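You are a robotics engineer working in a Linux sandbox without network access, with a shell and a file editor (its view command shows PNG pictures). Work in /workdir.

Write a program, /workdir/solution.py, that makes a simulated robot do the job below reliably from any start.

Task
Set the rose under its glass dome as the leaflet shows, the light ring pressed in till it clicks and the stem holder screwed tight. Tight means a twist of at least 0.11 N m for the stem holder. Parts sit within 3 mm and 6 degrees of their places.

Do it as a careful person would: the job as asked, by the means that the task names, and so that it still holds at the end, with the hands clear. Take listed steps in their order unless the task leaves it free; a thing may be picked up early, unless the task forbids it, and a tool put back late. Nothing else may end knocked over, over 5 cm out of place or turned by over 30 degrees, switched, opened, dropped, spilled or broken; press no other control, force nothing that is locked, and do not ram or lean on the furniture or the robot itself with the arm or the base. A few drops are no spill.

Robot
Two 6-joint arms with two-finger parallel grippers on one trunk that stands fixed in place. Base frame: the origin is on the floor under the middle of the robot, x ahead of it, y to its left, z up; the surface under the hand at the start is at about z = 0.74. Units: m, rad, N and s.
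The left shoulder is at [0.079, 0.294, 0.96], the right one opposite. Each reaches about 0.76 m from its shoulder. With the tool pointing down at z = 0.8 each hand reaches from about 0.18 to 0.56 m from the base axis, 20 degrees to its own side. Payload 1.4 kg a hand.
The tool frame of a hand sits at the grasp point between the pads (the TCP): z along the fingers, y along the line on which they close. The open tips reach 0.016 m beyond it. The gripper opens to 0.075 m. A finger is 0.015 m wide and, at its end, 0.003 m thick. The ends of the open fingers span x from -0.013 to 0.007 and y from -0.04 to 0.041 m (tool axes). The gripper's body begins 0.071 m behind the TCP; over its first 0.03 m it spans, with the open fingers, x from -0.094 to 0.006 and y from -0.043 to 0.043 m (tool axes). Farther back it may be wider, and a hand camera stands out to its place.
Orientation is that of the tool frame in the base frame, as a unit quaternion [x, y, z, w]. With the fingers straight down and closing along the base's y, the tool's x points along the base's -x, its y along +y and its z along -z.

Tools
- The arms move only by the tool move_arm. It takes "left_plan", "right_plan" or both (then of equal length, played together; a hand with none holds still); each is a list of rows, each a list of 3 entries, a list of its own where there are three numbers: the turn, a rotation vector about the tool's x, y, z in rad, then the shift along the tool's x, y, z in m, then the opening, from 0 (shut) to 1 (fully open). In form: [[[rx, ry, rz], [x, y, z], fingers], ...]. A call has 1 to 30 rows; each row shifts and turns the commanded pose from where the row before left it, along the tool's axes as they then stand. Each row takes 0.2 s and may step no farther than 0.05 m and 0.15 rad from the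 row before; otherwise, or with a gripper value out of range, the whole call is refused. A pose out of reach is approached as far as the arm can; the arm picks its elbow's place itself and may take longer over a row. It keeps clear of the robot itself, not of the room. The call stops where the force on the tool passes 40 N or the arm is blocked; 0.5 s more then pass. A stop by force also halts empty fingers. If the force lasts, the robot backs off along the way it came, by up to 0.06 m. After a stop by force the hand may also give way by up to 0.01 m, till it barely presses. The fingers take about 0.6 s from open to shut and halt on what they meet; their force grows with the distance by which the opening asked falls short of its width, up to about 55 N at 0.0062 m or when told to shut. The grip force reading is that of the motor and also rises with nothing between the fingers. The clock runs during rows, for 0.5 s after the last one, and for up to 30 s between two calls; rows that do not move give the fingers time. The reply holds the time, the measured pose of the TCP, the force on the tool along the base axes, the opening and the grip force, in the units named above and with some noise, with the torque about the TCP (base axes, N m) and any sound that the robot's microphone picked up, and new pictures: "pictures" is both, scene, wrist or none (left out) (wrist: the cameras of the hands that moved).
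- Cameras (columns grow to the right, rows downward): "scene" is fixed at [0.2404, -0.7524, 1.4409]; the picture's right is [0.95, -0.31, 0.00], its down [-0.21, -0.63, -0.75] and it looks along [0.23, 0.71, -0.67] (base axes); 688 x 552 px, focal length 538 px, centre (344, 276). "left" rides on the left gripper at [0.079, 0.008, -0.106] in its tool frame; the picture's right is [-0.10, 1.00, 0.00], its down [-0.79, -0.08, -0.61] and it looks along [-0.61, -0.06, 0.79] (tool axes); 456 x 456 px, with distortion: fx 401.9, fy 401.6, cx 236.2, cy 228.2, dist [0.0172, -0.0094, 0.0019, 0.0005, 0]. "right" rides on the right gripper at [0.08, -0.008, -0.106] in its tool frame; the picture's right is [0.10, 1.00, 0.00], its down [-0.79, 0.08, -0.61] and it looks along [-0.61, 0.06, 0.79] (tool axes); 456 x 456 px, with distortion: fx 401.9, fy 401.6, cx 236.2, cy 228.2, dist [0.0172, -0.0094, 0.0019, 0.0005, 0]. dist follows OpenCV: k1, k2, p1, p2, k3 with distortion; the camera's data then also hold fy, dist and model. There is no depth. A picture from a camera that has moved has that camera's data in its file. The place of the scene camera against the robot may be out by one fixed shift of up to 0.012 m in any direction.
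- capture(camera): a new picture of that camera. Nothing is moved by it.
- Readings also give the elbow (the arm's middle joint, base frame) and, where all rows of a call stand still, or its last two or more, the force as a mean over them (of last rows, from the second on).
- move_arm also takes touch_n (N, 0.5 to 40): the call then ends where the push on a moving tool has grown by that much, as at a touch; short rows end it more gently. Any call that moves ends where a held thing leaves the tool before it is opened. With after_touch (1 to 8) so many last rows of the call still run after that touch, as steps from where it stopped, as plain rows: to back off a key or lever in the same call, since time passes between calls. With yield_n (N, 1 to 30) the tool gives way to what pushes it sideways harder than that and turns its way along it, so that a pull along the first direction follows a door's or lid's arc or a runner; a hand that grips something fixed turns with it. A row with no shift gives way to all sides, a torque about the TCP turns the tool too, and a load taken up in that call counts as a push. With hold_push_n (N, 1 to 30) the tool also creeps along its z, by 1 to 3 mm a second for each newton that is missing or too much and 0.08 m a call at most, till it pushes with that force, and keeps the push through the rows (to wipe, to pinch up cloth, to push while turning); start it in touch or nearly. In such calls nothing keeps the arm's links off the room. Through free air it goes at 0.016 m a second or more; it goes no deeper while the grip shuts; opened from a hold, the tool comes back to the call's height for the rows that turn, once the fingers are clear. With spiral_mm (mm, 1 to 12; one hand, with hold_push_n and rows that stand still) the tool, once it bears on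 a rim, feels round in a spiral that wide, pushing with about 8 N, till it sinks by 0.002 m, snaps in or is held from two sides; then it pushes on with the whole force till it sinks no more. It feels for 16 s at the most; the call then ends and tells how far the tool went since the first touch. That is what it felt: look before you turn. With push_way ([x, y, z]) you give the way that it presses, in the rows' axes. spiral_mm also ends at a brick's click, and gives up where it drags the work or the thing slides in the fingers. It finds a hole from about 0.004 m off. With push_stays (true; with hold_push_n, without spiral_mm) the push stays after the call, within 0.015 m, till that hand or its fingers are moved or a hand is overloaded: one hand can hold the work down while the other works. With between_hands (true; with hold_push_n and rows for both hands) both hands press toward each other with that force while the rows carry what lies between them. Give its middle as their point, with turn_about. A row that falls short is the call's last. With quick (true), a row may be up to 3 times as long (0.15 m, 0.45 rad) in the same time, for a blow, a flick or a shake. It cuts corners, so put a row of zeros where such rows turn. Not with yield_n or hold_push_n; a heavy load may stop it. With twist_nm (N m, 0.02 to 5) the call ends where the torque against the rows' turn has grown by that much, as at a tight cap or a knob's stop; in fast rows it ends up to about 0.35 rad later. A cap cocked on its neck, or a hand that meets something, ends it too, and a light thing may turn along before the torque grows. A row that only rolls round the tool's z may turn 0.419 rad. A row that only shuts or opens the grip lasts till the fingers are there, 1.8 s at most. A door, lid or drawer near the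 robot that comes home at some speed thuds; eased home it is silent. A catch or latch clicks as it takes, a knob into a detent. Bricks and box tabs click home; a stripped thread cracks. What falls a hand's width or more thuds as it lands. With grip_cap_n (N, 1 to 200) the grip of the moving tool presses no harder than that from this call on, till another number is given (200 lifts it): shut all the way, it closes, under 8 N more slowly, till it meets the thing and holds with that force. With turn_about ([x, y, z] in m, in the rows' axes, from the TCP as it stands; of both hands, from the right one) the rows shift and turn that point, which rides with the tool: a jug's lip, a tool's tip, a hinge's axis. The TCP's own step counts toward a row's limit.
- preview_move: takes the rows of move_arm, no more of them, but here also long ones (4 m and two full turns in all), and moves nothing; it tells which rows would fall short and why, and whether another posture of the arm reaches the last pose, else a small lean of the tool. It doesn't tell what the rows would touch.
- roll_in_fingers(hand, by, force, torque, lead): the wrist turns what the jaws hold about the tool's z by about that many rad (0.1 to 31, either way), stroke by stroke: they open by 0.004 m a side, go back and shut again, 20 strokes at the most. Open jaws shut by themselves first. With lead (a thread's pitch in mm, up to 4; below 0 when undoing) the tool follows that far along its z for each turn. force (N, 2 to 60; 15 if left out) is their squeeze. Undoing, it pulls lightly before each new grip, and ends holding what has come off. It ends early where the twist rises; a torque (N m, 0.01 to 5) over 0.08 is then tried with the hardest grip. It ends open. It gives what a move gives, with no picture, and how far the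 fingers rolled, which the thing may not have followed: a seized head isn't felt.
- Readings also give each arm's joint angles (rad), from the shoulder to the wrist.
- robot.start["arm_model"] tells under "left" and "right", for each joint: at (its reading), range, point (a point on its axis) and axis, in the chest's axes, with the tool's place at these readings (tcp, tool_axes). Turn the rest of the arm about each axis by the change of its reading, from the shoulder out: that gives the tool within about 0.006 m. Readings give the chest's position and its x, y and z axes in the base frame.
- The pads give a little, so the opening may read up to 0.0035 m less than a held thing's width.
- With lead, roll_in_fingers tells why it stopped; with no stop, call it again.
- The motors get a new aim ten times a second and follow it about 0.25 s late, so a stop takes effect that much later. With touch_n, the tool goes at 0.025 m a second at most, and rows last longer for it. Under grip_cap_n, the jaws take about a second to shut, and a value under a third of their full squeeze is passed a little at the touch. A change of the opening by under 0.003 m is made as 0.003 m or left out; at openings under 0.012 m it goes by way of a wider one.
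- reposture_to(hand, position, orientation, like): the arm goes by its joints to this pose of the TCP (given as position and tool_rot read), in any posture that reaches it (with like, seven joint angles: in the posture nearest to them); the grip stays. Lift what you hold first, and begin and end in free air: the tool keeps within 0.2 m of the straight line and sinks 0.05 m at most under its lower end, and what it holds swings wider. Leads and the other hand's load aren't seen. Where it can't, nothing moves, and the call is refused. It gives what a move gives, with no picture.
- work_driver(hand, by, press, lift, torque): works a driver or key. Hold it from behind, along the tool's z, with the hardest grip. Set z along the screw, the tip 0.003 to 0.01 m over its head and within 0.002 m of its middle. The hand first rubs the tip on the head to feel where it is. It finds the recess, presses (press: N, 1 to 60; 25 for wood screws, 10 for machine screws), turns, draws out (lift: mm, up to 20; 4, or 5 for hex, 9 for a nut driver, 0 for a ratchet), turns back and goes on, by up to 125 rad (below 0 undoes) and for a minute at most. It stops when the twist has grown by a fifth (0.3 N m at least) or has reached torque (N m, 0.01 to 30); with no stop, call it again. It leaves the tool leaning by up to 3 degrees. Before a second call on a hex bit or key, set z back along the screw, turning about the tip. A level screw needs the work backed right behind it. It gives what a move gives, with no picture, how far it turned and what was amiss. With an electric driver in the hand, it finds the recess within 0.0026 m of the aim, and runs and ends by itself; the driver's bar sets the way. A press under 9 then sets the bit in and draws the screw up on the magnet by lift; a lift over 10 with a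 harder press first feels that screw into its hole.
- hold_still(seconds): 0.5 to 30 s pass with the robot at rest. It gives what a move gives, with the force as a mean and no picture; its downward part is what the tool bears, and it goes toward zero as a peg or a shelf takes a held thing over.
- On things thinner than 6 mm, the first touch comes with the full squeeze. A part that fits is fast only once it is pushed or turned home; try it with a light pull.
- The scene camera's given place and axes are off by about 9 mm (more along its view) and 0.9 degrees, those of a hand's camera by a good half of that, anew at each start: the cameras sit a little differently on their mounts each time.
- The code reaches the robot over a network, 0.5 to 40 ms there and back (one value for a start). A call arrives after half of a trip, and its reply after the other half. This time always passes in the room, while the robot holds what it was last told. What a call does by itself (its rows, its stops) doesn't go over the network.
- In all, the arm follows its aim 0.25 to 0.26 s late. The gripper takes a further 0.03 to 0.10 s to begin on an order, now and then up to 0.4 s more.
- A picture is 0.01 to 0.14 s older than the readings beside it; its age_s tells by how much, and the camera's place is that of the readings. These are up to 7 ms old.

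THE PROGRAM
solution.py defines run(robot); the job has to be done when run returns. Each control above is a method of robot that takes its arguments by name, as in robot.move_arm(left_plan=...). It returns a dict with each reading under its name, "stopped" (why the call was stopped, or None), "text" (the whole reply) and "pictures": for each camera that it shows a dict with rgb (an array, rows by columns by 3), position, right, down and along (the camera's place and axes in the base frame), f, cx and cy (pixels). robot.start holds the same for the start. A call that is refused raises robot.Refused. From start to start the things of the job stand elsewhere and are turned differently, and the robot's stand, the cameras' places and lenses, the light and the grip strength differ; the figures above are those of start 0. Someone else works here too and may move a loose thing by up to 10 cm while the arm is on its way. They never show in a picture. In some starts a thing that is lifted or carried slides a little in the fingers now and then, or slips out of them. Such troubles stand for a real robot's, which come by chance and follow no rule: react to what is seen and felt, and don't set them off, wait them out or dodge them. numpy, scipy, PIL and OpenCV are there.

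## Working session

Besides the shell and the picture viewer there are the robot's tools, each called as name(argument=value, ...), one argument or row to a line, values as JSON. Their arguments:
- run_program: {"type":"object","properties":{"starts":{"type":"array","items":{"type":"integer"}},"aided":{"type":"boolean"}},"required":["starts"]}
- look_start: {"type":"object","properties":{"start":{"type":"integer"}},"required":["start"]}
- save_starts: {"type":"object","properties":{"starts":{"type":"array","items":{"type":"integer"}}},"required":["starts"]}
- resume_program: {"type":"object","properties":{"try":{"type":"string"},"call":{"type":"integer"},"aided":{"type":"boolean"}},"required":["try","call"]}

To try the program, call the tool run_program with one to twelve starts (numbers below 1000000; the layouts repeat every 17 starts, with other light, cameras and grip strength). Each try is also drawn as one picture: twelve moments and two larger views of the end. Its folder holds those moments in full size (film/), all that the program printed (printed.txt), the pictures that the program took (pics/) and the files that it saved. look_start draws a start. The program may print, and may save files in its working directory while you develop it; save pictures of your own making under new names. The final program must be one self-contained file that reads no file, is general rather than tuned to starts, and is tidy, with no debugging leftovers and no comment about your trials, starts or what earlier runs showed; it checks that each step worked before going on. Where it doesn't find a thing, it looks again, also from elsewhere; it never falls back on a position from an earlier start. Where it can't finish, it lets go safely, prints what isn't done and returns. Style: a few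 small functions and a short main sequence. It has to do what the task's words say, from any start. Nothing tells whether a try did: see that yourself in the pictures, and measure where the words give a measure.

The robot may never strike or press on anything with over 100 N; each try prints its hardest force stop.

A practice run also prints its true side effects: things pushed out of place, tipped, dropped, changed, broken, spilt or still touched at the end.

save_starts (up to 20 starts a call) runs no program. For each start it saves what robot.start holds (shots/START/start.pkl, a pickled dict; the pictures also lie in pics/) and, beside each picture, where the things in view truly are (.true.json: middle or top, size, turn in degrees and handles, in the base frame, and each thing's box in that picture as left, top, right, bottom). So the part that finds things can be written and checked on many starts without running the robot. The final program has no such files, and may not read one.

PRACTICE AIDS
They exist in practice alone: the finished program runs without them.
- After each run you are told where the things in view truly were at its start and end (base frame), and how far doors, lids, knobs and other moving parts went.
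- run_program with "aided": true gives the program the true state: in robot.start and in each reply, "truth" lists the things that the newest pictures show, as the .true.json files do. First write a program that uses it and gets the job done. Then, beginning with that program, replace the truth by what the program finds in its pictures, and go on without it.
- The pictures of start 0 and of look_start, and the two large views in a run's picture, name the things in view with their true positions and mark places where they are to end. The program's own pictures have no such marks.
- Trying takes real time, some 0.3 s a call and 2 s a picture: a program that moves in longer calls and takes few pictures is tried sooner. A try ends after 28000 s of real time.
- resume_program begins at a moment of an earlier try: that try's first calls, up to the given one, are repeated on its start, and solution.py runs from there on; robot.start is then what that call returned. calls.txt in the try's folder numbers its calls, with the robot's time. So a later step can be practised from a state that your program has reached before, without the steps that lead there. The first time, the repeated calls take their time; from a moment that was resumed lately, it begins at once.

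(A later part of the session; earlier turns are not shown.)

```bash
cd /workdir && cat src/d_*.py src/e_*.py src/f_*.py
```

```text
# ---------------------------------------------------------------- the things on the table

def leaf(x_side, y_side):
    base, tip = np.array([9.4, 4.1, 1.6]), np.array([35.7, 15.9, 6.2])
    widths = ((0, 0.3), (0.15, 0.75), (0.38, 1), (0.6, 0.85), (0.8, 0.48), (1, 0))
    return np.array([base + (tip - base) * along + np.multiply(edge, wide) for along, wide in widths
                     for edge in ((-4.2, 9.4, 1.8), (4.2, -9.4, 1.8))]) * (x_side, y_side, 1) / 1000


def plate_outline(foot):
    return np.vstack([block((-20, 20), (-1.5, 1.5), (foot, 22)), block((-16, 16), (-1.5, 1.5), (27,))])


class Place:
    """A spot on the table where a thing may be, how sure that is, and the sightings of it."""

    def __init__(self, spot, rest, belief=0.0):
        self.spot, self.rest, self.belief, self.sightings = level(spot), rest, belief, []


class Thing:
    """Something that is recognised by its shape; the first piece's material is what it is sought by.

    `rests` are the ways in which it can lie on the table, each a pose and the turn about the
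    vertical, in degrees, after which it looks the same again. `stand` is what it stands in there.
    A thing that is held or built in has a `carrier` and a pose `offset` from it.
    """

    def __init__(self, name, shape, *rests, stand=()):
        self.name, self.shape, self.rests, self.stand = name, shape, rests, list(stand)
        self.places, self.carrier, self.offset, self.last_seen = [], None, None, at(0.45, 0, TABLE)
        self.grip, self.fitter, self.done = None, None, False
        self.corners = np.vstack([corners for _, corners in shape])
        self.radius = max(norm(corners[:, :2], axis=1).max() for _, corners in self.lying(rests[0]))

    @property
    def place(self):
        return max(self.places, key=lambda place: place.belief, default=None)

    @property
    def known(self):
        return bool(self.carrier or self.places and self.place.belief > 40)

    @property
    def pose(self):
        return self.carrier.pose @ self.offset if self.carrier else self.place.spot @ self.place.rest[0]

    def lying(self, rest):
        """The shape as it rests on the table."""
        return [(material, apply(rest[0], corners)) for material, corners in self.shape] + self.stand

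    def solids(self):
        return [apply(self.pose, corners) for _, corners in self.shape]

    def stand_solids(self):
        return [apply(self.place.spot, corners) for _, corners in self.stand if self.places]


def level(T):
    """The pose on the table's top that lies under T and faces the same way."""
    return at(T[0, 3], T[1, 3], TABLE) @ rz(heading(T[:3, 0]))


def make_things():
    upright = np.eye(4)
    cap = [(47.85 * np.cos(a), 99.6 + 41.6 * np.sin(a)) for a in np.linspace(0, 1.4, 7)]
    bloom = (8.7, 47), (16, 51), (19.9, 57), (21.3, 64), (19.4, 72), (16.6, 79), (9.7, 84)
    things = [
        Thing("plinth", [("marble", lathe((68, 4), (68, 26), (66.8, 27.3), n=72)),
                         ("groove", lathe((46.65, 26.8), n=72)),
                         ("brass", block((-23.3, 23.3), (-60.4, -51.7), (27.3, 35.7))),
                         ("brass", lathe((2.6, 30), (2.6, 52.5), (1.6, 53.5), n=16))], (upright, 360)),
        Thing("dome", [("brass", lathe((10.6, 151.9), (10.6, 162.4), (6.9, 165))),
                       ("brass", lathe((10.5, 137.4), (10.5, 141.4))), ("brass", lathe((4.6, 141), (4.6, 152), n=16)),
                       ("glass", lathe((47.85, 0), *cap, n=48))], (upright, 0)),
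        Thing("ring", [("black", lathe((29.1, 0), (29.1, 11.8), n=48))], (upright, 0)),
        Thing("moss", [("green", lathe((18.9, 0), (18.9, 20.1), (15.2, 24)))], (upright, 0)),
        Thing("sprig", [("green", lathe((10.5, 0), (10.5, 14.8)))]
              + [("green", leaf(x, y)) for x in (1, -1) for y in (1, -1)], (upright, 180)),
        Thing("rose", [("red", lathe(*bloom, n=24)), ("green", lathe((1, 0), (2.5, 3), (3, 36), n=16)),
                       ("green", lathe((3, 36), (7, 44), (10, 49), n=16))],
              (at(z=0.021) @ ry(np.pi / 2) @ at(z=-0.065), 360)),
        Thing("holder", [("brass", lathe((12.9, 0), (12.9, 10.7))), ("brass", lathe((6.8, 10.7), (6.8, 33.9)))],
              (at(z=0.0118) @ ry(radians(104.5)) @ at(z=-0.014), 360), (upright, 0)),
        Thing("plate", [("brass", plate_outline(8))], (at(z=0.012), 180),
              stand=[("oak", block((-35, 35), (-25, 25), (0, 20)))]),
        Thing("rose block", [("hole", lathe((4, 30), n=12)), ("oak", block((-30, 30), (-30, 30), (0, 30)))],
              (upright, 90))]
    return {thing.name: thing for thing in things}


def blobs(view, shape):
    """Places on the table at which a patch of a shape's colour has about the right size."""
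    material = shape[0][0]
    corners = np.vstack([corners for kind, corners in shape if kind == material])
    mask = cv2.morphologyEx(view.shows(material), cv2.MORPH_CLOSE, disc(2)) * view.clear
    _, _, stats, centres = cv2.connectedComponentsWithStats(mask)
    for area, uv in zip(stats[1:, 4], centres[1:]):
        point = view.on_level(uv, TABLE + corners[:, 2].mean())
        if area > 10 and norm(point - view.pose[:3, 3]) < 0.6 and norm(point[:2]) < 0.9:
            outlines = view.project(apply(at(*point[:2], TABLE) @ rz(around(45)[:4]), corners)).astype(np.float32)
            areas = [cv2.contourArea(cv2.convexHull(points)) for points in outlines]
            if 0.2 * min(areas) < area < 1.7 * max(areas):
                yield point[:2]


def rough_spot(view, shape, point, radius, period):
    """The spot near a point at which the inside of a shape best falls on its colours."""
    shifts = np.linspace(-0.25, 0.25, 5) * radius
    x, y, yaw = combinations(shifts, shifts, radians(np.arange(0, max(period, 1), 10)))
    spots = at(point[0] + x, point[1] + y, TABLE) @ rz(yaw)
    score = -np.hypot(x, y)
    for material, corners in shape:
        if material not in ("groove", "glass"):
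            inner = corners[::len(corners) // 20 + 1] * 0.8 + corners.mean(0) * 0.2
            uv = view.project(apply(spots, inner))
            score = score + np.where(view.sees(uv), sample(view.shows(material), uv), 0.4).mean(1)
    return spots[score.argmax()]


def track(view, thing, others, slack=2.0):
    """Weigh a thing's possible places by a view; the fit of the likeliest, if the view confirms it.

    slack is how far off the camera may be, in mm.
    """
    def fit_at(spot, rest):
        near = norm(spot[:2, 3] - view.pose[:2, 3])
        hiding = [solid for other in others if other.name != "dome" for solid in other.solids()
                  if norm(solid[:, :2].mean(0) - view.pose[:2, 3]) < near or other.carrier is thing]
        spread = (10 + slack, 10 + slack, slack, slack / 4, slack / 4, 12 if rest[1] else 0.01)
        return Fit([view], thing.lying(rest), spot, spread, (14, 10, 6, 4, 3), hiding)

    def confirms(fit):
        return fit.share > 0.55 and fit.count > 20 and fit.whole > 0.3

    fits = {place: fit_at(place.spot, place.rest) for place in thing.places}
    for rest in thing.rests:
        shape = thing.lying(rest)
        for point in blobs(view, shape):
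            taken = [(other.pose, other.radius * 0.8) for other in others]
            taken += [(fit.pose, thing.radius) for fit in fits.values() if confirms(fit) and fit.share > 0.9]
            if all(norm(T[:2, 3] - point) > radius for T, radius in taken):
                fit = fit_at(rough_spot(view, shape, point, thing.radius, rest[1]), rest)
                if confirms(fit):
                    same = [place for place in fits if place.rest is rest and alike(place, fit.pose, slack)]
                    if not same or fit.count > fits[same[0]].count:
                        fits[same[0] if same else Place(fit.pose, rest)] = fit
    for place, fit in fits.items():
        rivals = [rival for rival in fits.values() if norm(rival.pose[:2, 3] - fit.pose[:2, 3]) < thing.radius]
        if confirms(fit) and all(fit.count * fit.share > 0.97 * rival.count * rival.share for rival in rivals):
            place.belief = min(place.belief + fit.count * fit.share ** 3, 300)
            place.sightings.append(Sighting(view, fit, thing.radius))
            place.spot = level(fit.pose)
        elif fit.whole > 0.6:
            place.belief *= 0.25 if fit.share < 0.4 else 0.7
    ranked = sorted((place for place in fits if place.belief > 3), key=lambda place: -place.belief)
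    thing.places = [place for k, place in enumerate(ranked)
                    if not any(better.rest is place.rest and alike(better, place.spot, 0) for better in ranked[:k])]
    if thing.known:
        thing.last_seen = thing.pose
    return fits[thing.place] if thing.places and confirms(fits[thing.place]) else None


def alike(place, spot, slack):
    """Whether a spot is the same as a place, but for the error of the camera."""
    period = radians(place.rest[1] or 1)
    turned = (heading(spot[:3, 0]) - heading(place.spot[:3, 0]) + period / 2) % period - period / 2
    return norm(spot[:2, 3] - place.spot[:2, 3]) < 0.014 + slack * 0.002 and abs(turned) < 0.3


# ---------------------------------------------------------------- calibration

TRIM_SPREAD = np.r_[radians([1, 1, 1, 4, 3, 3]), 0.02, 0.02, 0.015, 0.004, 0.004, 0.005, radians([0.3] * 3)]


class Sighting:
    """A fitted pose in a camera's frame, with weights for how far it can be trusted."""

    def __init__(self, view, fit, radius):
        self.hand, self.q, self.seen = view.hand, view.q, inv(view.pose) @ fit.free
        ray = np.r_[inv(self.seen)[:3, 3], 0, 0, 0]
        floor = np.diag([0.0006] * 3 + [0.004] * 3) ** 2 + np.outer(ray, ray) * (norm(ray) / radius / 1500) ** 2
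        self.weight = np.linalg.cholesky(inv(inv(fit.information + np.eye(6)) + floor)).T


def sight_fingers(view):
    """Note where the camera has the two fingertips."""
    view.clear[:] = 1
    shape = [("finger", tip) for tip in both_fingers(FINGERTIP, view.width)]
    fit = Fit([view], shape, view.hand.frames(view.q)[6], (5, 5, 5, 0.2, 0.2, 0.2), (30, 22, 14, 8, 5, 3, 3))
    if fit.count > 50:
        view.hand.finger_sights.append(Sighting(view, fit, 0.05))
    view.place()


def weighted_misses(errors, sightings, periods=None):
    """Shift and turn of each of some poses, weighted as its sighting says."""
    if periods is not None:
        errors = errors @ rz(-np.round(heading(errors[:, :3, 0]) / periods) * periods)
    steps = np.c_[errors[:, :3, 3], Rotation.from_matrix(errors[:, :3, :3]).as_rotvec()]
    return np.einsum("nij,nj->ni", [sighting.weight for sighting in sightings], steps).ravel()


def calibrate(hands, places):
    """Find the trims of the hands, and the places, that best explain all sightings."""
    def misses(x):
        spots, out, priors = x[15 * len(hands):].reshape(-1, 3), [], []
        spots = at(spots[:, 0], spots[:, 1], TABLE) @ rz(spots[:, 2])
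        for hand, trim in zip(hands, x[:15 * len(hands)].reshape(-1, 15)):
            pairs = [(k, s) for k, place in enumerate(places) for s in place.sightings if s.hand is hand]
            if pairs:
                index, sightings = map(list, zip(*pairs))
                seen = hand.camera(np.array([s.q for s in sightings]), trim) @ [s.seen for s in sightings]
                periods = radians([places[k].rest[1] or 1e-3 for k in index])
                out.append(weighted_misses(inv(seen) @ spots[index], sightings, periods))
            if hand.finger_sights:
                seen = CAMERA[hand.name] @ nudge(trim[9:]) @ [s.seen for s in hand.finger_sights]
                out.append(weighted_misses(inv(seen), hand.finger_sights))
            drift = hand.frames(hand.first, trim)[6] - links(hand.side, hand.first)[6]
            priors += [trim / TRIM_SPREAD, drift[:3, 3] / 0.006]
        priors = np.concatenate(priors + [(x - start)[15 * len(hands):]])
        return np.concatenate(out + [priors]), len(priors)

    x = start = np.concatenate([hand.trim for hand in hands]
                               + [(*place.spot[:2, 3], heading(place.spot[:3, 0])) for place in places])
    for tolerance in (30, 6, 2.5):
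        miss, firm = misses(x)
        slope = np.array([(misses(x + 1e-6 * e)[0] - miss) / 1e-6 for e in np.eye(len(x))]).T
        step = np.zeros(len(x))
        for _ in range(6):
            weight = 1 / (1 + ((miss + slope @ step) / tolerance) ** 2)
            weight[-firm:] = 1
            step = -np.linalg.solve(slope.T @ (slope * weight[:, None]), slope.T @ (weight * miss))
        x = x + step
    for hand, trim in zip(hands, x[:15 * len(hands)].reshape(-1, 15)):
        hand.trim = trim
    for place, (px, py, yaw) in zip(places, x[15 * len(hands):].reshape(-1, 3)):
        place.spot = at(px, py, TABLE) @ rz(yaw)


# ---------------------------------------------------------------- obstacles

CELL, CORNER, CELLS = 0.003, np.array([0.0, -0.75]), (330, 500)
GROUND = np.stack(np.meshgrid(*[CORNER[k] + CELL * np.arange(CELLS[k]) for k in (0, 1)], indexing="ij"), -1)


def cells_of(points):
    """Column and row in the maps."""
    return ((points[..., :2] - CORNER) / CELL)[..., ::-1]


def read(image, points):
    column, row = np.moveaxis(np.round(cells_of(points)).astype(int), -1, 0)
    return image[..., np.clip(row, 0, CELLS[0] - 1), np.clip(column, 0, CELLS[1] - 1)]


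def table_top(views):
    """Which cells lie on the table."""
    votes = np.zeros(CELLS)
    for view in views:
        uv = view.project(np.dstack([GROUND, np.full(CELLS, TABLE)]))
        votes += sample(view.shows("table") * view.clear, uv)
    bare = cv2.morphologyEx((votes > 0).astype(np.uint8), cv2.MORPH_OPEN, disc(4))
    _, labels, stats, _ = cv2.connectedComponentsWithStats(bare)
    top = np.zeros(CELLS, np.uint8)
    fill(top, np.argwhere(labels == 1 + stats[1:, 4].argmax())[:, ::-1], 1)
    return top


def backwards(top):
    """The way from the table's front edge to its back."""
    front = GROUND[top > 0][norm(GROUND[top > 0], axis=1).argmin()]
    return front / norm(front)


def clutter_heights(views, solids, top):
    """How high strange things stand on the table at the most, by carving away all that shows wood."""
    region = np.zeros(CELLS, np.uint8)
    fill(region, cells_of(np.vstack([GROUND[top > 0], GROUND[top > 0] + 0.3 * backwards(top)])), 1)
    ballots = []
    for view in views:
        known = np.zeros_like(view.clear)
        for solid in solids + view.solids:
            if ((solid - view.pose[:3, 3]) @ view.pose[:3, 2]).min() > 0.02:
                fill(known, view.project(solid), 1)
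        ballots.append(np.where(view.shows("wood"), -2.5, np.where(cv2.dilate(known, disc(5)), -0.01, 1)) * view.clear)
    heights, solid = np.zeros(CELLS, np.float32), cv2.erode(region, disc(3)) > 0
    levels = (0.006, 0.02, 0.035, 0.05, 0.07, 0.09, 0.12, 0.15, 0.19, 0.23, 0.28)
    for height, above in zip(levels, levels[1:]):
        points = np.c_[GROUND[solid], np.full(solid.sum(), TABLE + height)]
        solid[solid] = sum(sample(ballot, view.project(points)) for view, ballot in zip(views, ballots)) >= 0
        solid = cv2.morphologyEx(solid.astype(np.uint8), cv2.MORPH_OPEN, disc(2)) > 0
        heights[cv2.dilate(solid.astype(np.uint8), disc(1)) > 0] = TABLE + above
    return heights


class Obstacles:
    """A map of heights that tells how far points are from what stands on the table."""
    RINGS = (0, 1, 2, 3, 5, 7, 10, 14, 20, 28)

    def __init__(self, clutter, solids):
        heights = clutter.copy()
        heights[(GROUND[..., 0] < 0.163) & (np.abs(GROUND[..., 1]) < 0.43)] = 0.865
        heights[norm(np.abs(GROUND) - shoulder(1)[:2], axis=-1) < 0.068] = 1.0
        for solid in solids:
            footprint = np.zeros(CELLS, np.uint8)
            fill(footprint, cells_of(solid), 1)
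            heights = np.maximum(heights, footprint * np.float32(solid[:, 2].max()))
        layers = [heights]
        for grown in np.diff(self.RINGS):
            layers.append(cv2.dilate(layers[-1], disc(grown)))
        self.layers = np.array(layers)

    def distance(self, points):
        across = np.convolve(self.RINGS, (0.5, 0.5))[:-1] * CELL
        above = np.maximum(points[..., 2] - read(self.layers, points), 0)
        return np.minimum(np.hypot(across.reshape((-1,) + (1,) * (points.ndim - 1)), above).min(0), 0.09)
```

```bash
cd /workdir && cat src/g_*.py src/h_*.py
```

```text
# ---------------------------------------------------------------- looking and moving about

PARKED = np.array([0.6, -0.3, 0.4, -0.1, 0, 0])

# Tool poses of the first look round: outward turn of the arm, reach, height, tilt and roll.
STATIONS = [(15, 0.25, 0.98, 5, 0), (15, 0.37, 0.98, 15, -35), (0, 0.44, 0.98, 15, -35), (-15, 0.44, 0.98, 15, -35),
            (0, 0.44, 0.98, 15, 35), (0, 0.37, 0.98, 5, 35), (-15, 0.25, 0.98, 15, 70), (-15, 0.25, 0.98, 5, 105),
            (-30, 0.37, 0.95, 15, 35), (-60, 0.25, 0.98, 15, 70), (0, 0.37, 0.98, 5, -105), (30, 0.25, 0.95, 5, -105)]


def station(hand, outward, reach, height, tilt, roll):
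    return hand.solve(at(*shoulder(hand.side)[:2], height) @ rz(radians(outward) * hand.side) @ at(reach)
                      @ pointing(radians(roll) * hand.side, radians(tilt)))[0]


def parked(hand):
    return PARKED * (hand.side, 1, 1, 1, 1, 1)


def is_parked(hand):
    return np.abs(hand.q - parked(hand)).max() < 0.1


def postures_facing(hand, target, distances):
    """Joint readings at which a hand's camera has a point in sight, ahead of the fingers."""
    yaw, tilt, side, distance = combinations(around(15), radians(np.arange(-20, 51, 10)), radians([-20, 0, 20]), distances)
    facing = pointing(yaw, tilt) @ rx(side) @ CAMERA[hand.name]
    facing[:, :3, 3] = target
    q, room = hand.solve(facing @ at(0, 0.17 * distance, -distance) @ inv(CAMERA[hand.name]))
    return q[room > 0.08], distance[room > 0.08]


def gaps(hand, q, width, obstacles):
    """The free space round the fingers, and round the rest of an arm, at some joint readings."""
    centres, radii = hand.balls(q, width)
    free, height = obstacles.distance(centres), centres[..., 2] - TABLE
    free[..., :20] += 0.003
    height[..., :4] += 0.005
    gap = np.minimum(free, height) - radii
    return gap[..., :20].min(-1), gap[..., 20:].min(-1)


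def gap_to_arm(hand, points, radii=0):
    """The free space between an arm as it stands and each of some sets of points or balls."""
    centres, own = hand.balls(hand.q, hand.width)
    return ((cdist(points.reshape(-1, 3), centres) - own).min(1).reshape(points.shape[:-1]) - radii).min(-1)


def least_gap(hand, q, obstacles):
    return np.minimum(np.minimum(*gaps(hand, q, hand.width, obstacles)),
                      gap_to_arm(hand.other, *hand.balls(q, hand.width)) - 0.045)


def calibrate_hand(hand, views):
    """Calibrate a hand on the plinth, from some views and from more that it takes high above the table."""
    for view in views[1::3]:
        sight_fingers(view)
    calibrate([hand], [])
    plinth = make_things()["plinth"]
    for view in views:
        view.place()
        track(view, plinth, [], 20)
    for _ in range(3):
        q, distance = postures_facing(hand, plinth.pose[:3, 3] if plinth.places else (0.5, 0, TABLE),
                                      np.arange(0.25, 0.5, 0.03))
        centres, radii = hand.balls(q, STROKE)
        high = ((centres[..., 2] - radii).min(1) > 0.925) & (norm(centres[..., :2], axis=-1).max(1) < 0.66)
        high &= (centres[:, :36, 0].min(1) > 0.17) & (q[:, 2] < 0.7)
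        q, distance = q[high], distance[high]
        chosen, weighted = [distance.argmin()], q * (2, 1, 1, 1.5, 1.5, 1)
        for _ in range(5):
            chosen.append((cdist(weighted, weighted[chosen]).min(1) - 6 * distance).argmax())
        views += [hand.look_from(posture) for posture in sorted(q[chosen], key=lambda posture: posture[5])]
        sighted = [view for view in views[-6:] if track(view, plinth, [], 20)]
        if len(sighted) >= 4:
            calibrate([hand], [plinth.place])
            misses = [hand.camera(s.q) @ s.seen[:, 3] - plinth.pose[:, 3] for s in plinth.place.sightings]
            if np.percentile(norm(misses, axis=1), 70) < 0.005:
                return
            plinth.place.sightings, hand.trim[:9] = [], 0
    raise Trouble(f"the {hand.name} camera did not get a steady sight of the plinth")


class Bench:
    """Both hands, and all that is known about the table."""

    def __init__(self, robot):
        left, right = self.hands = Hand(robot, "left"), Hand(robot, "right")
        left.other, right.other = right, left
        self.things = make_things()
        self.plinth, self.top, self.clutter = self.things["plinth"], np.zeros(CELLS), np.zeros(CELLS, np.float32)

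    def survey(self):
        """Look over the table with each hand, calibrate both and map what stands there."""
        views = []
        for hand in self.hands:
            hand.other.follow([parked(hand.other)])
            own = [hand.look_from(station(hand, *where)) for where in STATIONS]
            calibrate_hand(hand, own)
            views += own
        for view in views:
            view.place()
        self.top = table_top(views)
        for view in views:
            self.study(view)
        calibrate(self.hands, [thing.place for thing in self.known()])
        for view in views:
            view.place()
        self.clutter = clutter_heights(views, self.solids(), self.top)

    def known(self, *without):
        return [thing for thing in self.things.values() if thing.known and thing not in without]

    def solids(self, *without):
        """All known things that no hand holds, and their stands."""
        return ([solid for thing in self.known(*without) if thing.carrier not in self.hands for solid in thing.solids()]
                + [solid for thing in self.known() for solid in thing.stand_solids()])

    def obstacles(self, *without):
        return Obstacles(self.clutter, self.solids(*without))

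    def study(self, view):
        """Bring the places of all loose things up to date; the plate stands with its face to the front."""
        for thing in self.things.values():
            if not thing.carrier:
                track(view, thing, self.known(thing))
        for place in self.things["plate"].places:
            if place.spot[:2, 1] @ backwards(self.top) < 0:
                place.spot = place.spot @ rz(np.pi)
        view.solids = self.solids()

    def travel(self, hand, goal):
        """Take an arm to some joint readings, rising and drawing back as far as things in the way ask for."""
        def corners(q):
            T = hand.frames(q)[6]
            up, back = combinations((0.03, 0.07, 0.12, 0.16), (0, 0.07, 0.14))
            raised, room = hand.solve(at(-back * np.cos(q[0]), -back * np.sin(q[0]), up) @ T)
            folded = [np.clip(q + np.multiply(k, (0, -1, 0.5, 0, 0, 0)), LOWEST + 0.1, HIGHEST - 0.1) for k in (0.3, 0.7)]
            return np.vstack([q, raised[room > 0.03], folded, np.r_[q[0], PARKED[1:]], np.r_[q[0], -0.3, -0.1, -0.1, 0, 0]])

        def way(start, end, count):
            q = np.linspace(*np.broadcast_arrays(start, end), count)
            if not heavy:
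                return q, 0
            tools = hand.frames(q)[6]
            upright = rz(heading((tools @ hand.load.offset)[..., :3, 0])) @ inv(hand.load.offset)
            upright[..., :3, 3] = tools[..., :3, 3]
            q, room = hand.solve(upright)
            return q, (room < 0.02).any(0)

        def cost(start, end, count):
            q, barred = way(start, end, count)
            gap, strain = least_gap(hand, q, obstacles) - barred, 0
            if hand.load:
                T = hand.frames(q)[6] @ hand.load.offset
                points = apply(T, hand.load.corners[::len(hand.load.corners) // 100 + 1])
                gap = np.minimum(gap, np.minimum(obstacles.distance(points), points[..., 2] - TABLE).min(-1))
                strain = (T[..., 2, 3] - TABLE).mean(0) * 6
            danger = np.maximum(1 - gap / 0.035, 0) ** 3 + 3 * (gap < 0.004)
            return norm((end - start) * (1, 1, 1, 0.6, 0.5, 0.3), axis=-1) + 4 * danger.max(0) + 8 * danger.mean(0) + strain, gap.min(0)

        obstacles, first, last, heavy = self.obstacles(), corners(hand.q), corners(goal), hand.load and hand.load.name in HEAVY
        (out, _), (over, gap), (down, _) = cost(hand.q, first, 8), cost(first[:, None], last, 30), cost(last, goal, 8)
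        i, j = np.unravel_index((0.4 * out[:, None] + over + 0.4 * down).argmin(), over.shape)
        if gap[i, j] <= 0:
            raise Trouble(f"no free way for the {hand.name} arm")
        for start, end in pairwise([hand.q] + [first[i]] * int(i > 0) + [last[j]] + [goal] * int(j > 0)):
            hand.follow(way(start, end, 2 + int(heavy and np.abs(end - start).sum() / 0.1 or 0))[0][1:], 0.02 if hand.load else 0.035)

    def park(self, hand):
        if not is_parked(hand):
            self.travel(hand, parked(hand))
        if not hand.load and hand.opening < 1:
            hand.open(STROKE)

    def viewpoint(self, hand, target, distance, shun=(), elevation=0.8):
        """Joint readings with a free sight of a point, from another side than the cameras at `shun`."""
        obstacles, (q, far) = self.obstacles(), postures_facing(hand, target, distance + np.arange(0, 0.2, 0.035))
        cameras = hand.camera(q)
        way = (cameras[:, :3, 3] - target) / norm(cameras[:, :3, 3] - target, axis=1, keepdims=True)
        sight = target + way[:, None] * np.linspace(0.05, distance, 12)[:, None]
        score = 60 * (np.minimum(gap_to_arm(hand.other, sight), 0.025) + np.minimum(obstacles.distance(sight).min(1), 0.01)) - 4 * far
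        score -= np.abs(np.arcsin(way[:, 2]) - elevation) + 0.1 * np.abs(q[:, 4:]).sum(1) + 0.7 * np.abs(cameras[:, 2, 0])
        for eye in shun:
            score -= 2.5 * (way @ (eye - target) / norm(eye - target)) ** 4
        free = (least_gap(hand, q, obstacles) > 0.03) & (gap_to_arm(hand.other, *hand.balls(q, hand.width)) > 0.085)
        if not free.any():
            raise Trouble(f"no viewpoint for the {hand.name} camera")
        return q[free][score[free].argmax()]

    def look_at(self, hand, target, distance=0.24, **wishes):
        self.travel(hand, self.viewpoint(hand, target, distance, **wishes))
        return hand.look()

    def find(self, thing):
        """Search the table for a thing, from changing sides, beginning where it was last seen."""
        spots = GROUND[25::50, 25::50][self.top[25::50, 25::50] > 0]
        spots = spots[cdist(spots, [shoulder(1)[:2], shoulder(-1)[:2]]).min(1) < 0.72]
        last, eyes = thing.last_seen[:2, 3], []
        for k, spot in enumerate([last] * 3 + sorted(spots, key=lambda spot: norm(spot - last))[:14]):
            if thing.known:
                return
            spot = thing.pose[:2, 3] if thing.places and k % 3 else spot
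            hand = self.hands[int(spot[1] < 0.15 * (-1) ** k)]
            with suppress(Trouble):
                self.park(hand.other)
                view = self.look_at(hand, np.r_[spot, TABLE], 0.27, shun=eyes[-3:], elevation=1.0)
                eyes.append(view.pose[:3, 3])
                self.study(view)
        if not thing.known:
            raise Trouble(f"the {thing.name} is nowhere to be seen")


# ---------------------------------------------------------------- choosing grips and ways

class Grip:
    """A tool pose on a part: the pads close on its axis at a height, from a yaw and with a tilt,
    and the tips reach `depth` beyond it; it may be rolled, or set off along the yaw (mm and degrees)."""

    def __init__(self, height, width, opening, yaw, tilt, merit=1.0, depth=5, roll=0, ahead=0):
        self.pose = (rz(radians(yaw)) @ at(ahead / 1000, 0, height / 1000) @ pointing(0, radians(tilt))
                     @ rz(radians(roll)) @ at(-0.002, 0, depth / 1000 - 0.016))
        self.width, self.opening, self.merit = width / 1000, opening / 1000, merit


class Handling:
    """How a part is handled: the turn in degrees that leaves it the same, the squeeze, its seat on
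    the plinth, the heights above that (mm) at which it is lined up, and its grips. `push` is the force
    at which it counts as caught; a part with a `gap` is held at that width."""

    def __init__(self, period, force, seat, stages, grips, push=4, gap=0.0):
        self.turns, self.force, self.seat, self.grips = rz(around(period)), force, seat, grips
        self.push, self.gap = push, gap
        *self.stages, self.entry, self.proud = np.array(stages) / 1000
        self.lift = max(self.stages[0], 0.03)
        self.stages = [height for height in self.stages if height < 0.1]


def easy(tilt, best=10):
    return 1 - abs(tilt - best) / 120


TILTS = (-15, 0, 15, 25, 35, 42, 47, 52)
HEAVY, SOFT = ("plinth", "dome"), ("moss", "sprig", "rose")
HANDLING = {
    "plinth": Handling(360, 55, None, (30, 0, 0),
                       [Grip(44, 5, 30, yaw, tilt, easy(2 * tilt, 0)) for yaw in range(0, 360, 20) for tilt in (0, 15, 30, 42, 52)]),
    "ring": Handling(15, 15, at(z=0.024), (42, 4, 1), [Grip(10, 58, 75, 0, tilt, easy(tilt)) for tilt in TILTS]),
    "moss": Handling(15, 4, at(z=0.024), (43, 29, 0), [Grip(19, 38, 56, 0, tilt, easy(tilt)) for tilt in TILTS]),
    "holder": Handling(15, 30, at(z=0.048), (22, 5, 4),
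                       [Grip(25, 13.5, 36, 0, tilt, 0.5 if tilt else 1) for tilt in (0, 30, -33, -40, 48, 55, 62, 70, 85, 105)]
                       + [Grip(6, 25.8, 44, 0, tilt, 0.45) for tilt in (-70, -90, -105, -125, 125, 140, 150)]
                       + [Grip(6, 25.8, 46, 0, 140, 0.15, roll=roll) for roll in (-30, 30)]
                       + [Grip(17, 34, 50, 0, tilt, 0.15, 3, roll) for tilt in (95, 110) for roll in (-90, 90)]),
    "sprig": Handling(180, 9, at(z=0.059), (36, 23, 0),
                      [Grip(13, 20.7, 42, yaw, tilt, easy(tilt) * (1 if min(yaw, 180 - yaw) < 25 else 0.5))
                       for yaw in range(0, 180, 20) for tilt in TILTS], gap=0.0199),
    "rose": Handling(15, 4, at(z=0.060), (38, 22, 0),
                     [Grip(62, 40, 62, 0, tilt, easy(abs(tilt), 62)) for tilt in (-110, -90, -70, -55, -45, 50, 56, 62, 68, 74, 90, 110, 130)]),
    "dome": Handling(15, 55, at(z=0.021), (152, 64, 18, 8, 0),
                     [Grip(158, 21, 50, 0, tilt, easy(tilt, 50), 6 + tilt / 10) for tilt in (20, 30, 40, 50, 60, 70)]),
    "plate": Handling(360, 15, at(0, -0.056, 0.029), (24, 7, 0),
                      [Grip(19, 40, 54, 90, tilt) for tilt in (48, 54)]
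                      + [Grip(21, 3, 10, yaw, -47, 0.5, ahead=13) for yaw in (0, 180)], push=8)}
STEEPEST = {"holder": 0.1, "sprig": 0.75}  # the most that a grip may be tilted to seat these parts
FLANGE_GRIP = Grip(9, 25.8, 50, 0, 0)


def ease(hand, thing, poses, grip, obstacles):
    """How well a hand can hold a thing at and above some poses, for each of its turns: 0 to 1."""
    handling = HANDLING[thing.name]
    tools = poses[..., None, :, :] @ handling.turns @ grip.pose
    score = np.maximum(1 - np.abs(tools[..., 2, 1]) * (1.8 if thing.name == "rose" else 3.5), 0)
    for height in (0, handling.lift):
        q, room = hand.solve(at(z=height) @ tools[score > 0])
        marks = np.clip((room - 0.02) / 0.3, 0, 1) * (1 - 0.12 * np.abs(q[:, 4:]).sum(1))
        fingers, rest = gaps(hand, q[marks > 0], grip.opening, obstacles)
        fingers += 0.01 * (thing.name == "plate")  # its grips clear the dome by less than the map can tell
        marks[marks > 0] *= np.clip(fingers / 0.008, 0, 1) ** 0.7 * np.clip((rest - 0.002) / 0.025, 0, 1) ** 0.7
        score[score > 0] = np.minimum(score[score > 0], marks)
    return score


def access(bench, thing, *without):
    """How well a thing could be taken with the best grip, if some others were out of the way."""
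    obstacles = bench.obstacles(thing, *without)
    return max(grip.merit * ease(hand, thing, thing.pose, grip, obstacles).max()
               for hand in bench.hands for grip in HANDLING[thing.name].grips)


def free_spots(bench, thing, step):
    """Spots on the table where a thing fits, and how roomy they are: 0 to 1."""
    bare = (bench.obstacles(thing).layers[0] == 0) & (bench.top > 0)
    spare = cv2.distanceTransform(bare.astype(np.uint8), cv2.DIST_L2, 5)[::step, ::step] * CELL - thing.radius
    spots = GROUND[::step, ::step]
    reach = np.minimum(*[norm(spots - shoulder(side)[:2], axis=-1) for side in (1, -1)])
    good = (spare > 0.008) & (reach < 0.58) & (np.abs(spots[..., 1]) < 0.45)
    return at(*spots[good].T, TABLE), np.minimum(spare[good] / 0.03, 1)


def stopovers(bench, thing):
    """Where a thing can be put down on its way: the pose it is let go in, the one it ends in, and their merit."""
    if thing.stand:
        home = (thing.place.spot @ thing.place.rest[0])[None]
        return home, home, np.ones(1)
    spots, merit = free_spots(bench, thing, 9)
    best = np.argsort(0.5 * norm(spots[:, :2, 3] - (0.38, 0), axis=1) - merit)[:80:2]
    let_go, ends, merits = [], [], []
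    for rest, period in thing.rests:
        tipped = thing.name == "holder" and not period
        for yaw in radians(np.arange(0, 360 if tipped else max(period, 1), 30)):
            ends.append(spots[best] @ rz(yaw) @ rest)
            let_go.append(ends[-1] @ at(z=0.0034) @ ry(0.26) if tipped else ends[-1])
            merits.append(merit[best])
    return np.concatenate(let_go), np.concatenate(ends), np.concatenate(merits)


def plan(bench, thing, goals):
    """The next move of a thing towards any of some poses, by way of the table if need be.

    Gives the hand, the grip, the poses at which the thing is taken and let go, and whether that is a goal.
    """
    handling, obstacles = HANDLING[thing.name], bench.obstacles(thing)
    if thing.carrier in bench.hands:
        options, taking = [(thing.carrier, thing.grip)], np.ones((1, 1))
    else:
        options = [(hand, grip) for hand in bench.hands for grip in handling.grips]
        taking = np.array([grip.merit * ease(hand, thing, thing.pose, grip, obstacles) for hand, grip in options])

    def seating(options):
        return np.array([ease(hand, thing, goals, grip, obstacles).max(-1) * (np.pi - lean(grip.pose) < STEEPEST.get(thing.name, 4))
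                         for hand, grip in options])

    targets, worth = goals, seating(options)
    if (taking.max(1) * worth.max(1)).max() < 0.06 and not thing.stand:
        let_go, ends, merit = stopovers(bench, thing)
        everyone = [(hand, grip) for hand in bench.hands for grip in handling.grips]
        putting = np.array([ease(hand, thing, let_go, grip, obstacles).max(-1) for hand, grip in everyone]) * merit
        picking = np.array([ease(hand, thing, ends, grip, obstacles).max(-1) * grip.merit for hand, grip in everyone])
        onward = last = seating(everyone).max(1)
        for _ in range(2):
            value = putting * 0.15 * (picking * onward[:, None]).max(0)
            onward = np.maximum(last, value.max(1))
        targets, worth = np.concatenate([goals, let_go]), np.c_[worth, value[[everyone.index(o) for o in options]]]
    total = taking.max(1)[:, None] * worth
    if not total.any():
        raise Trouble(f"no way to move the {thing.name}")
    k, target = np.unravel_index(total.argmax(), total.shape)
    hand, grip = options[k]
    landing = targets[target] @ handling.turns[ease(hand, thing, targets[target], grip, obstacles).argmax()]
    return hand, grip, thing.pose @ handling.turns[taking[k].argmax()], landing, target < len(goals)


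ORDER = ["ring", "moss", "holder", "sprig", "rose", "dome", "plate"]


def choose_site(bench):
    """Poses for the plinth at which the hands can best fit all the parts, the nearer the better."""
    plinth, (spots, merit) = bench.plinth, free_spots(bench, bench.plinth, 5)
    spots, merit = np.concatenate([[at(*plinth.pose[:3, 3])], spots]), np.r_[1, merit]
    farther = cdist(spots[:, :2, 3], [shoulder(1)[:2], shoulder(-1)[:2]]).max(1)
    merit *= np.exp(-2 * norm(spots[:, :3, 3] - plinth.pose[:3, 3], axis=1) - 7 * np.maximum(farther - 0.48, 0))
    yaws = heading(plinth.pose[:3, 0]) + around(15)
    score = merit[:, None] * (0.85 + 0.15 * np.cos(around(15)))
    for name in ("holder", "plate", "dome", "rose", "ring", "moss"):
        best = np.argsort(-score.max(1))[:400 if name == "holder" else 60]
        spots, score, part, handling = spots[best], score[best], bench.things[name], HANDLING[name]
        obstacles = bench.obstacles(plinth, *[bench.things[other] for other in ORDER[:ORDER.index(name) + 1]])
        seats = spots[:, None] @ rz(yaws if name == "plate" else yaws[:1]) @ handling.seat
        marks = 0
        for hand in bench.hands:
            for grip in handling.grips[:1 if name == "holder" else None]:
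                taking = grip.merit * ease(hand, part, part.pose, grip, obstacles).max()
                if name == "holder":
                    marks = np.maximum(marks, ease(hand, part, seats, grip, obstacles).mean(-1) ** 1.5)
                elif taking or name != "plate":
                    marks = np.maximum(marks, max(taking, 0.08 * (name != "plate")) * ease(hand, part, seats, grip, obstacles).max(-1))
        score = score * marks
    if not score.any():
        raise Trouble("no room for the plinth within reach")
    k, yaw = np.nonzero(score > 0.85 * score.max())
    return spots[k] @ rz(yaws[yaw])
```

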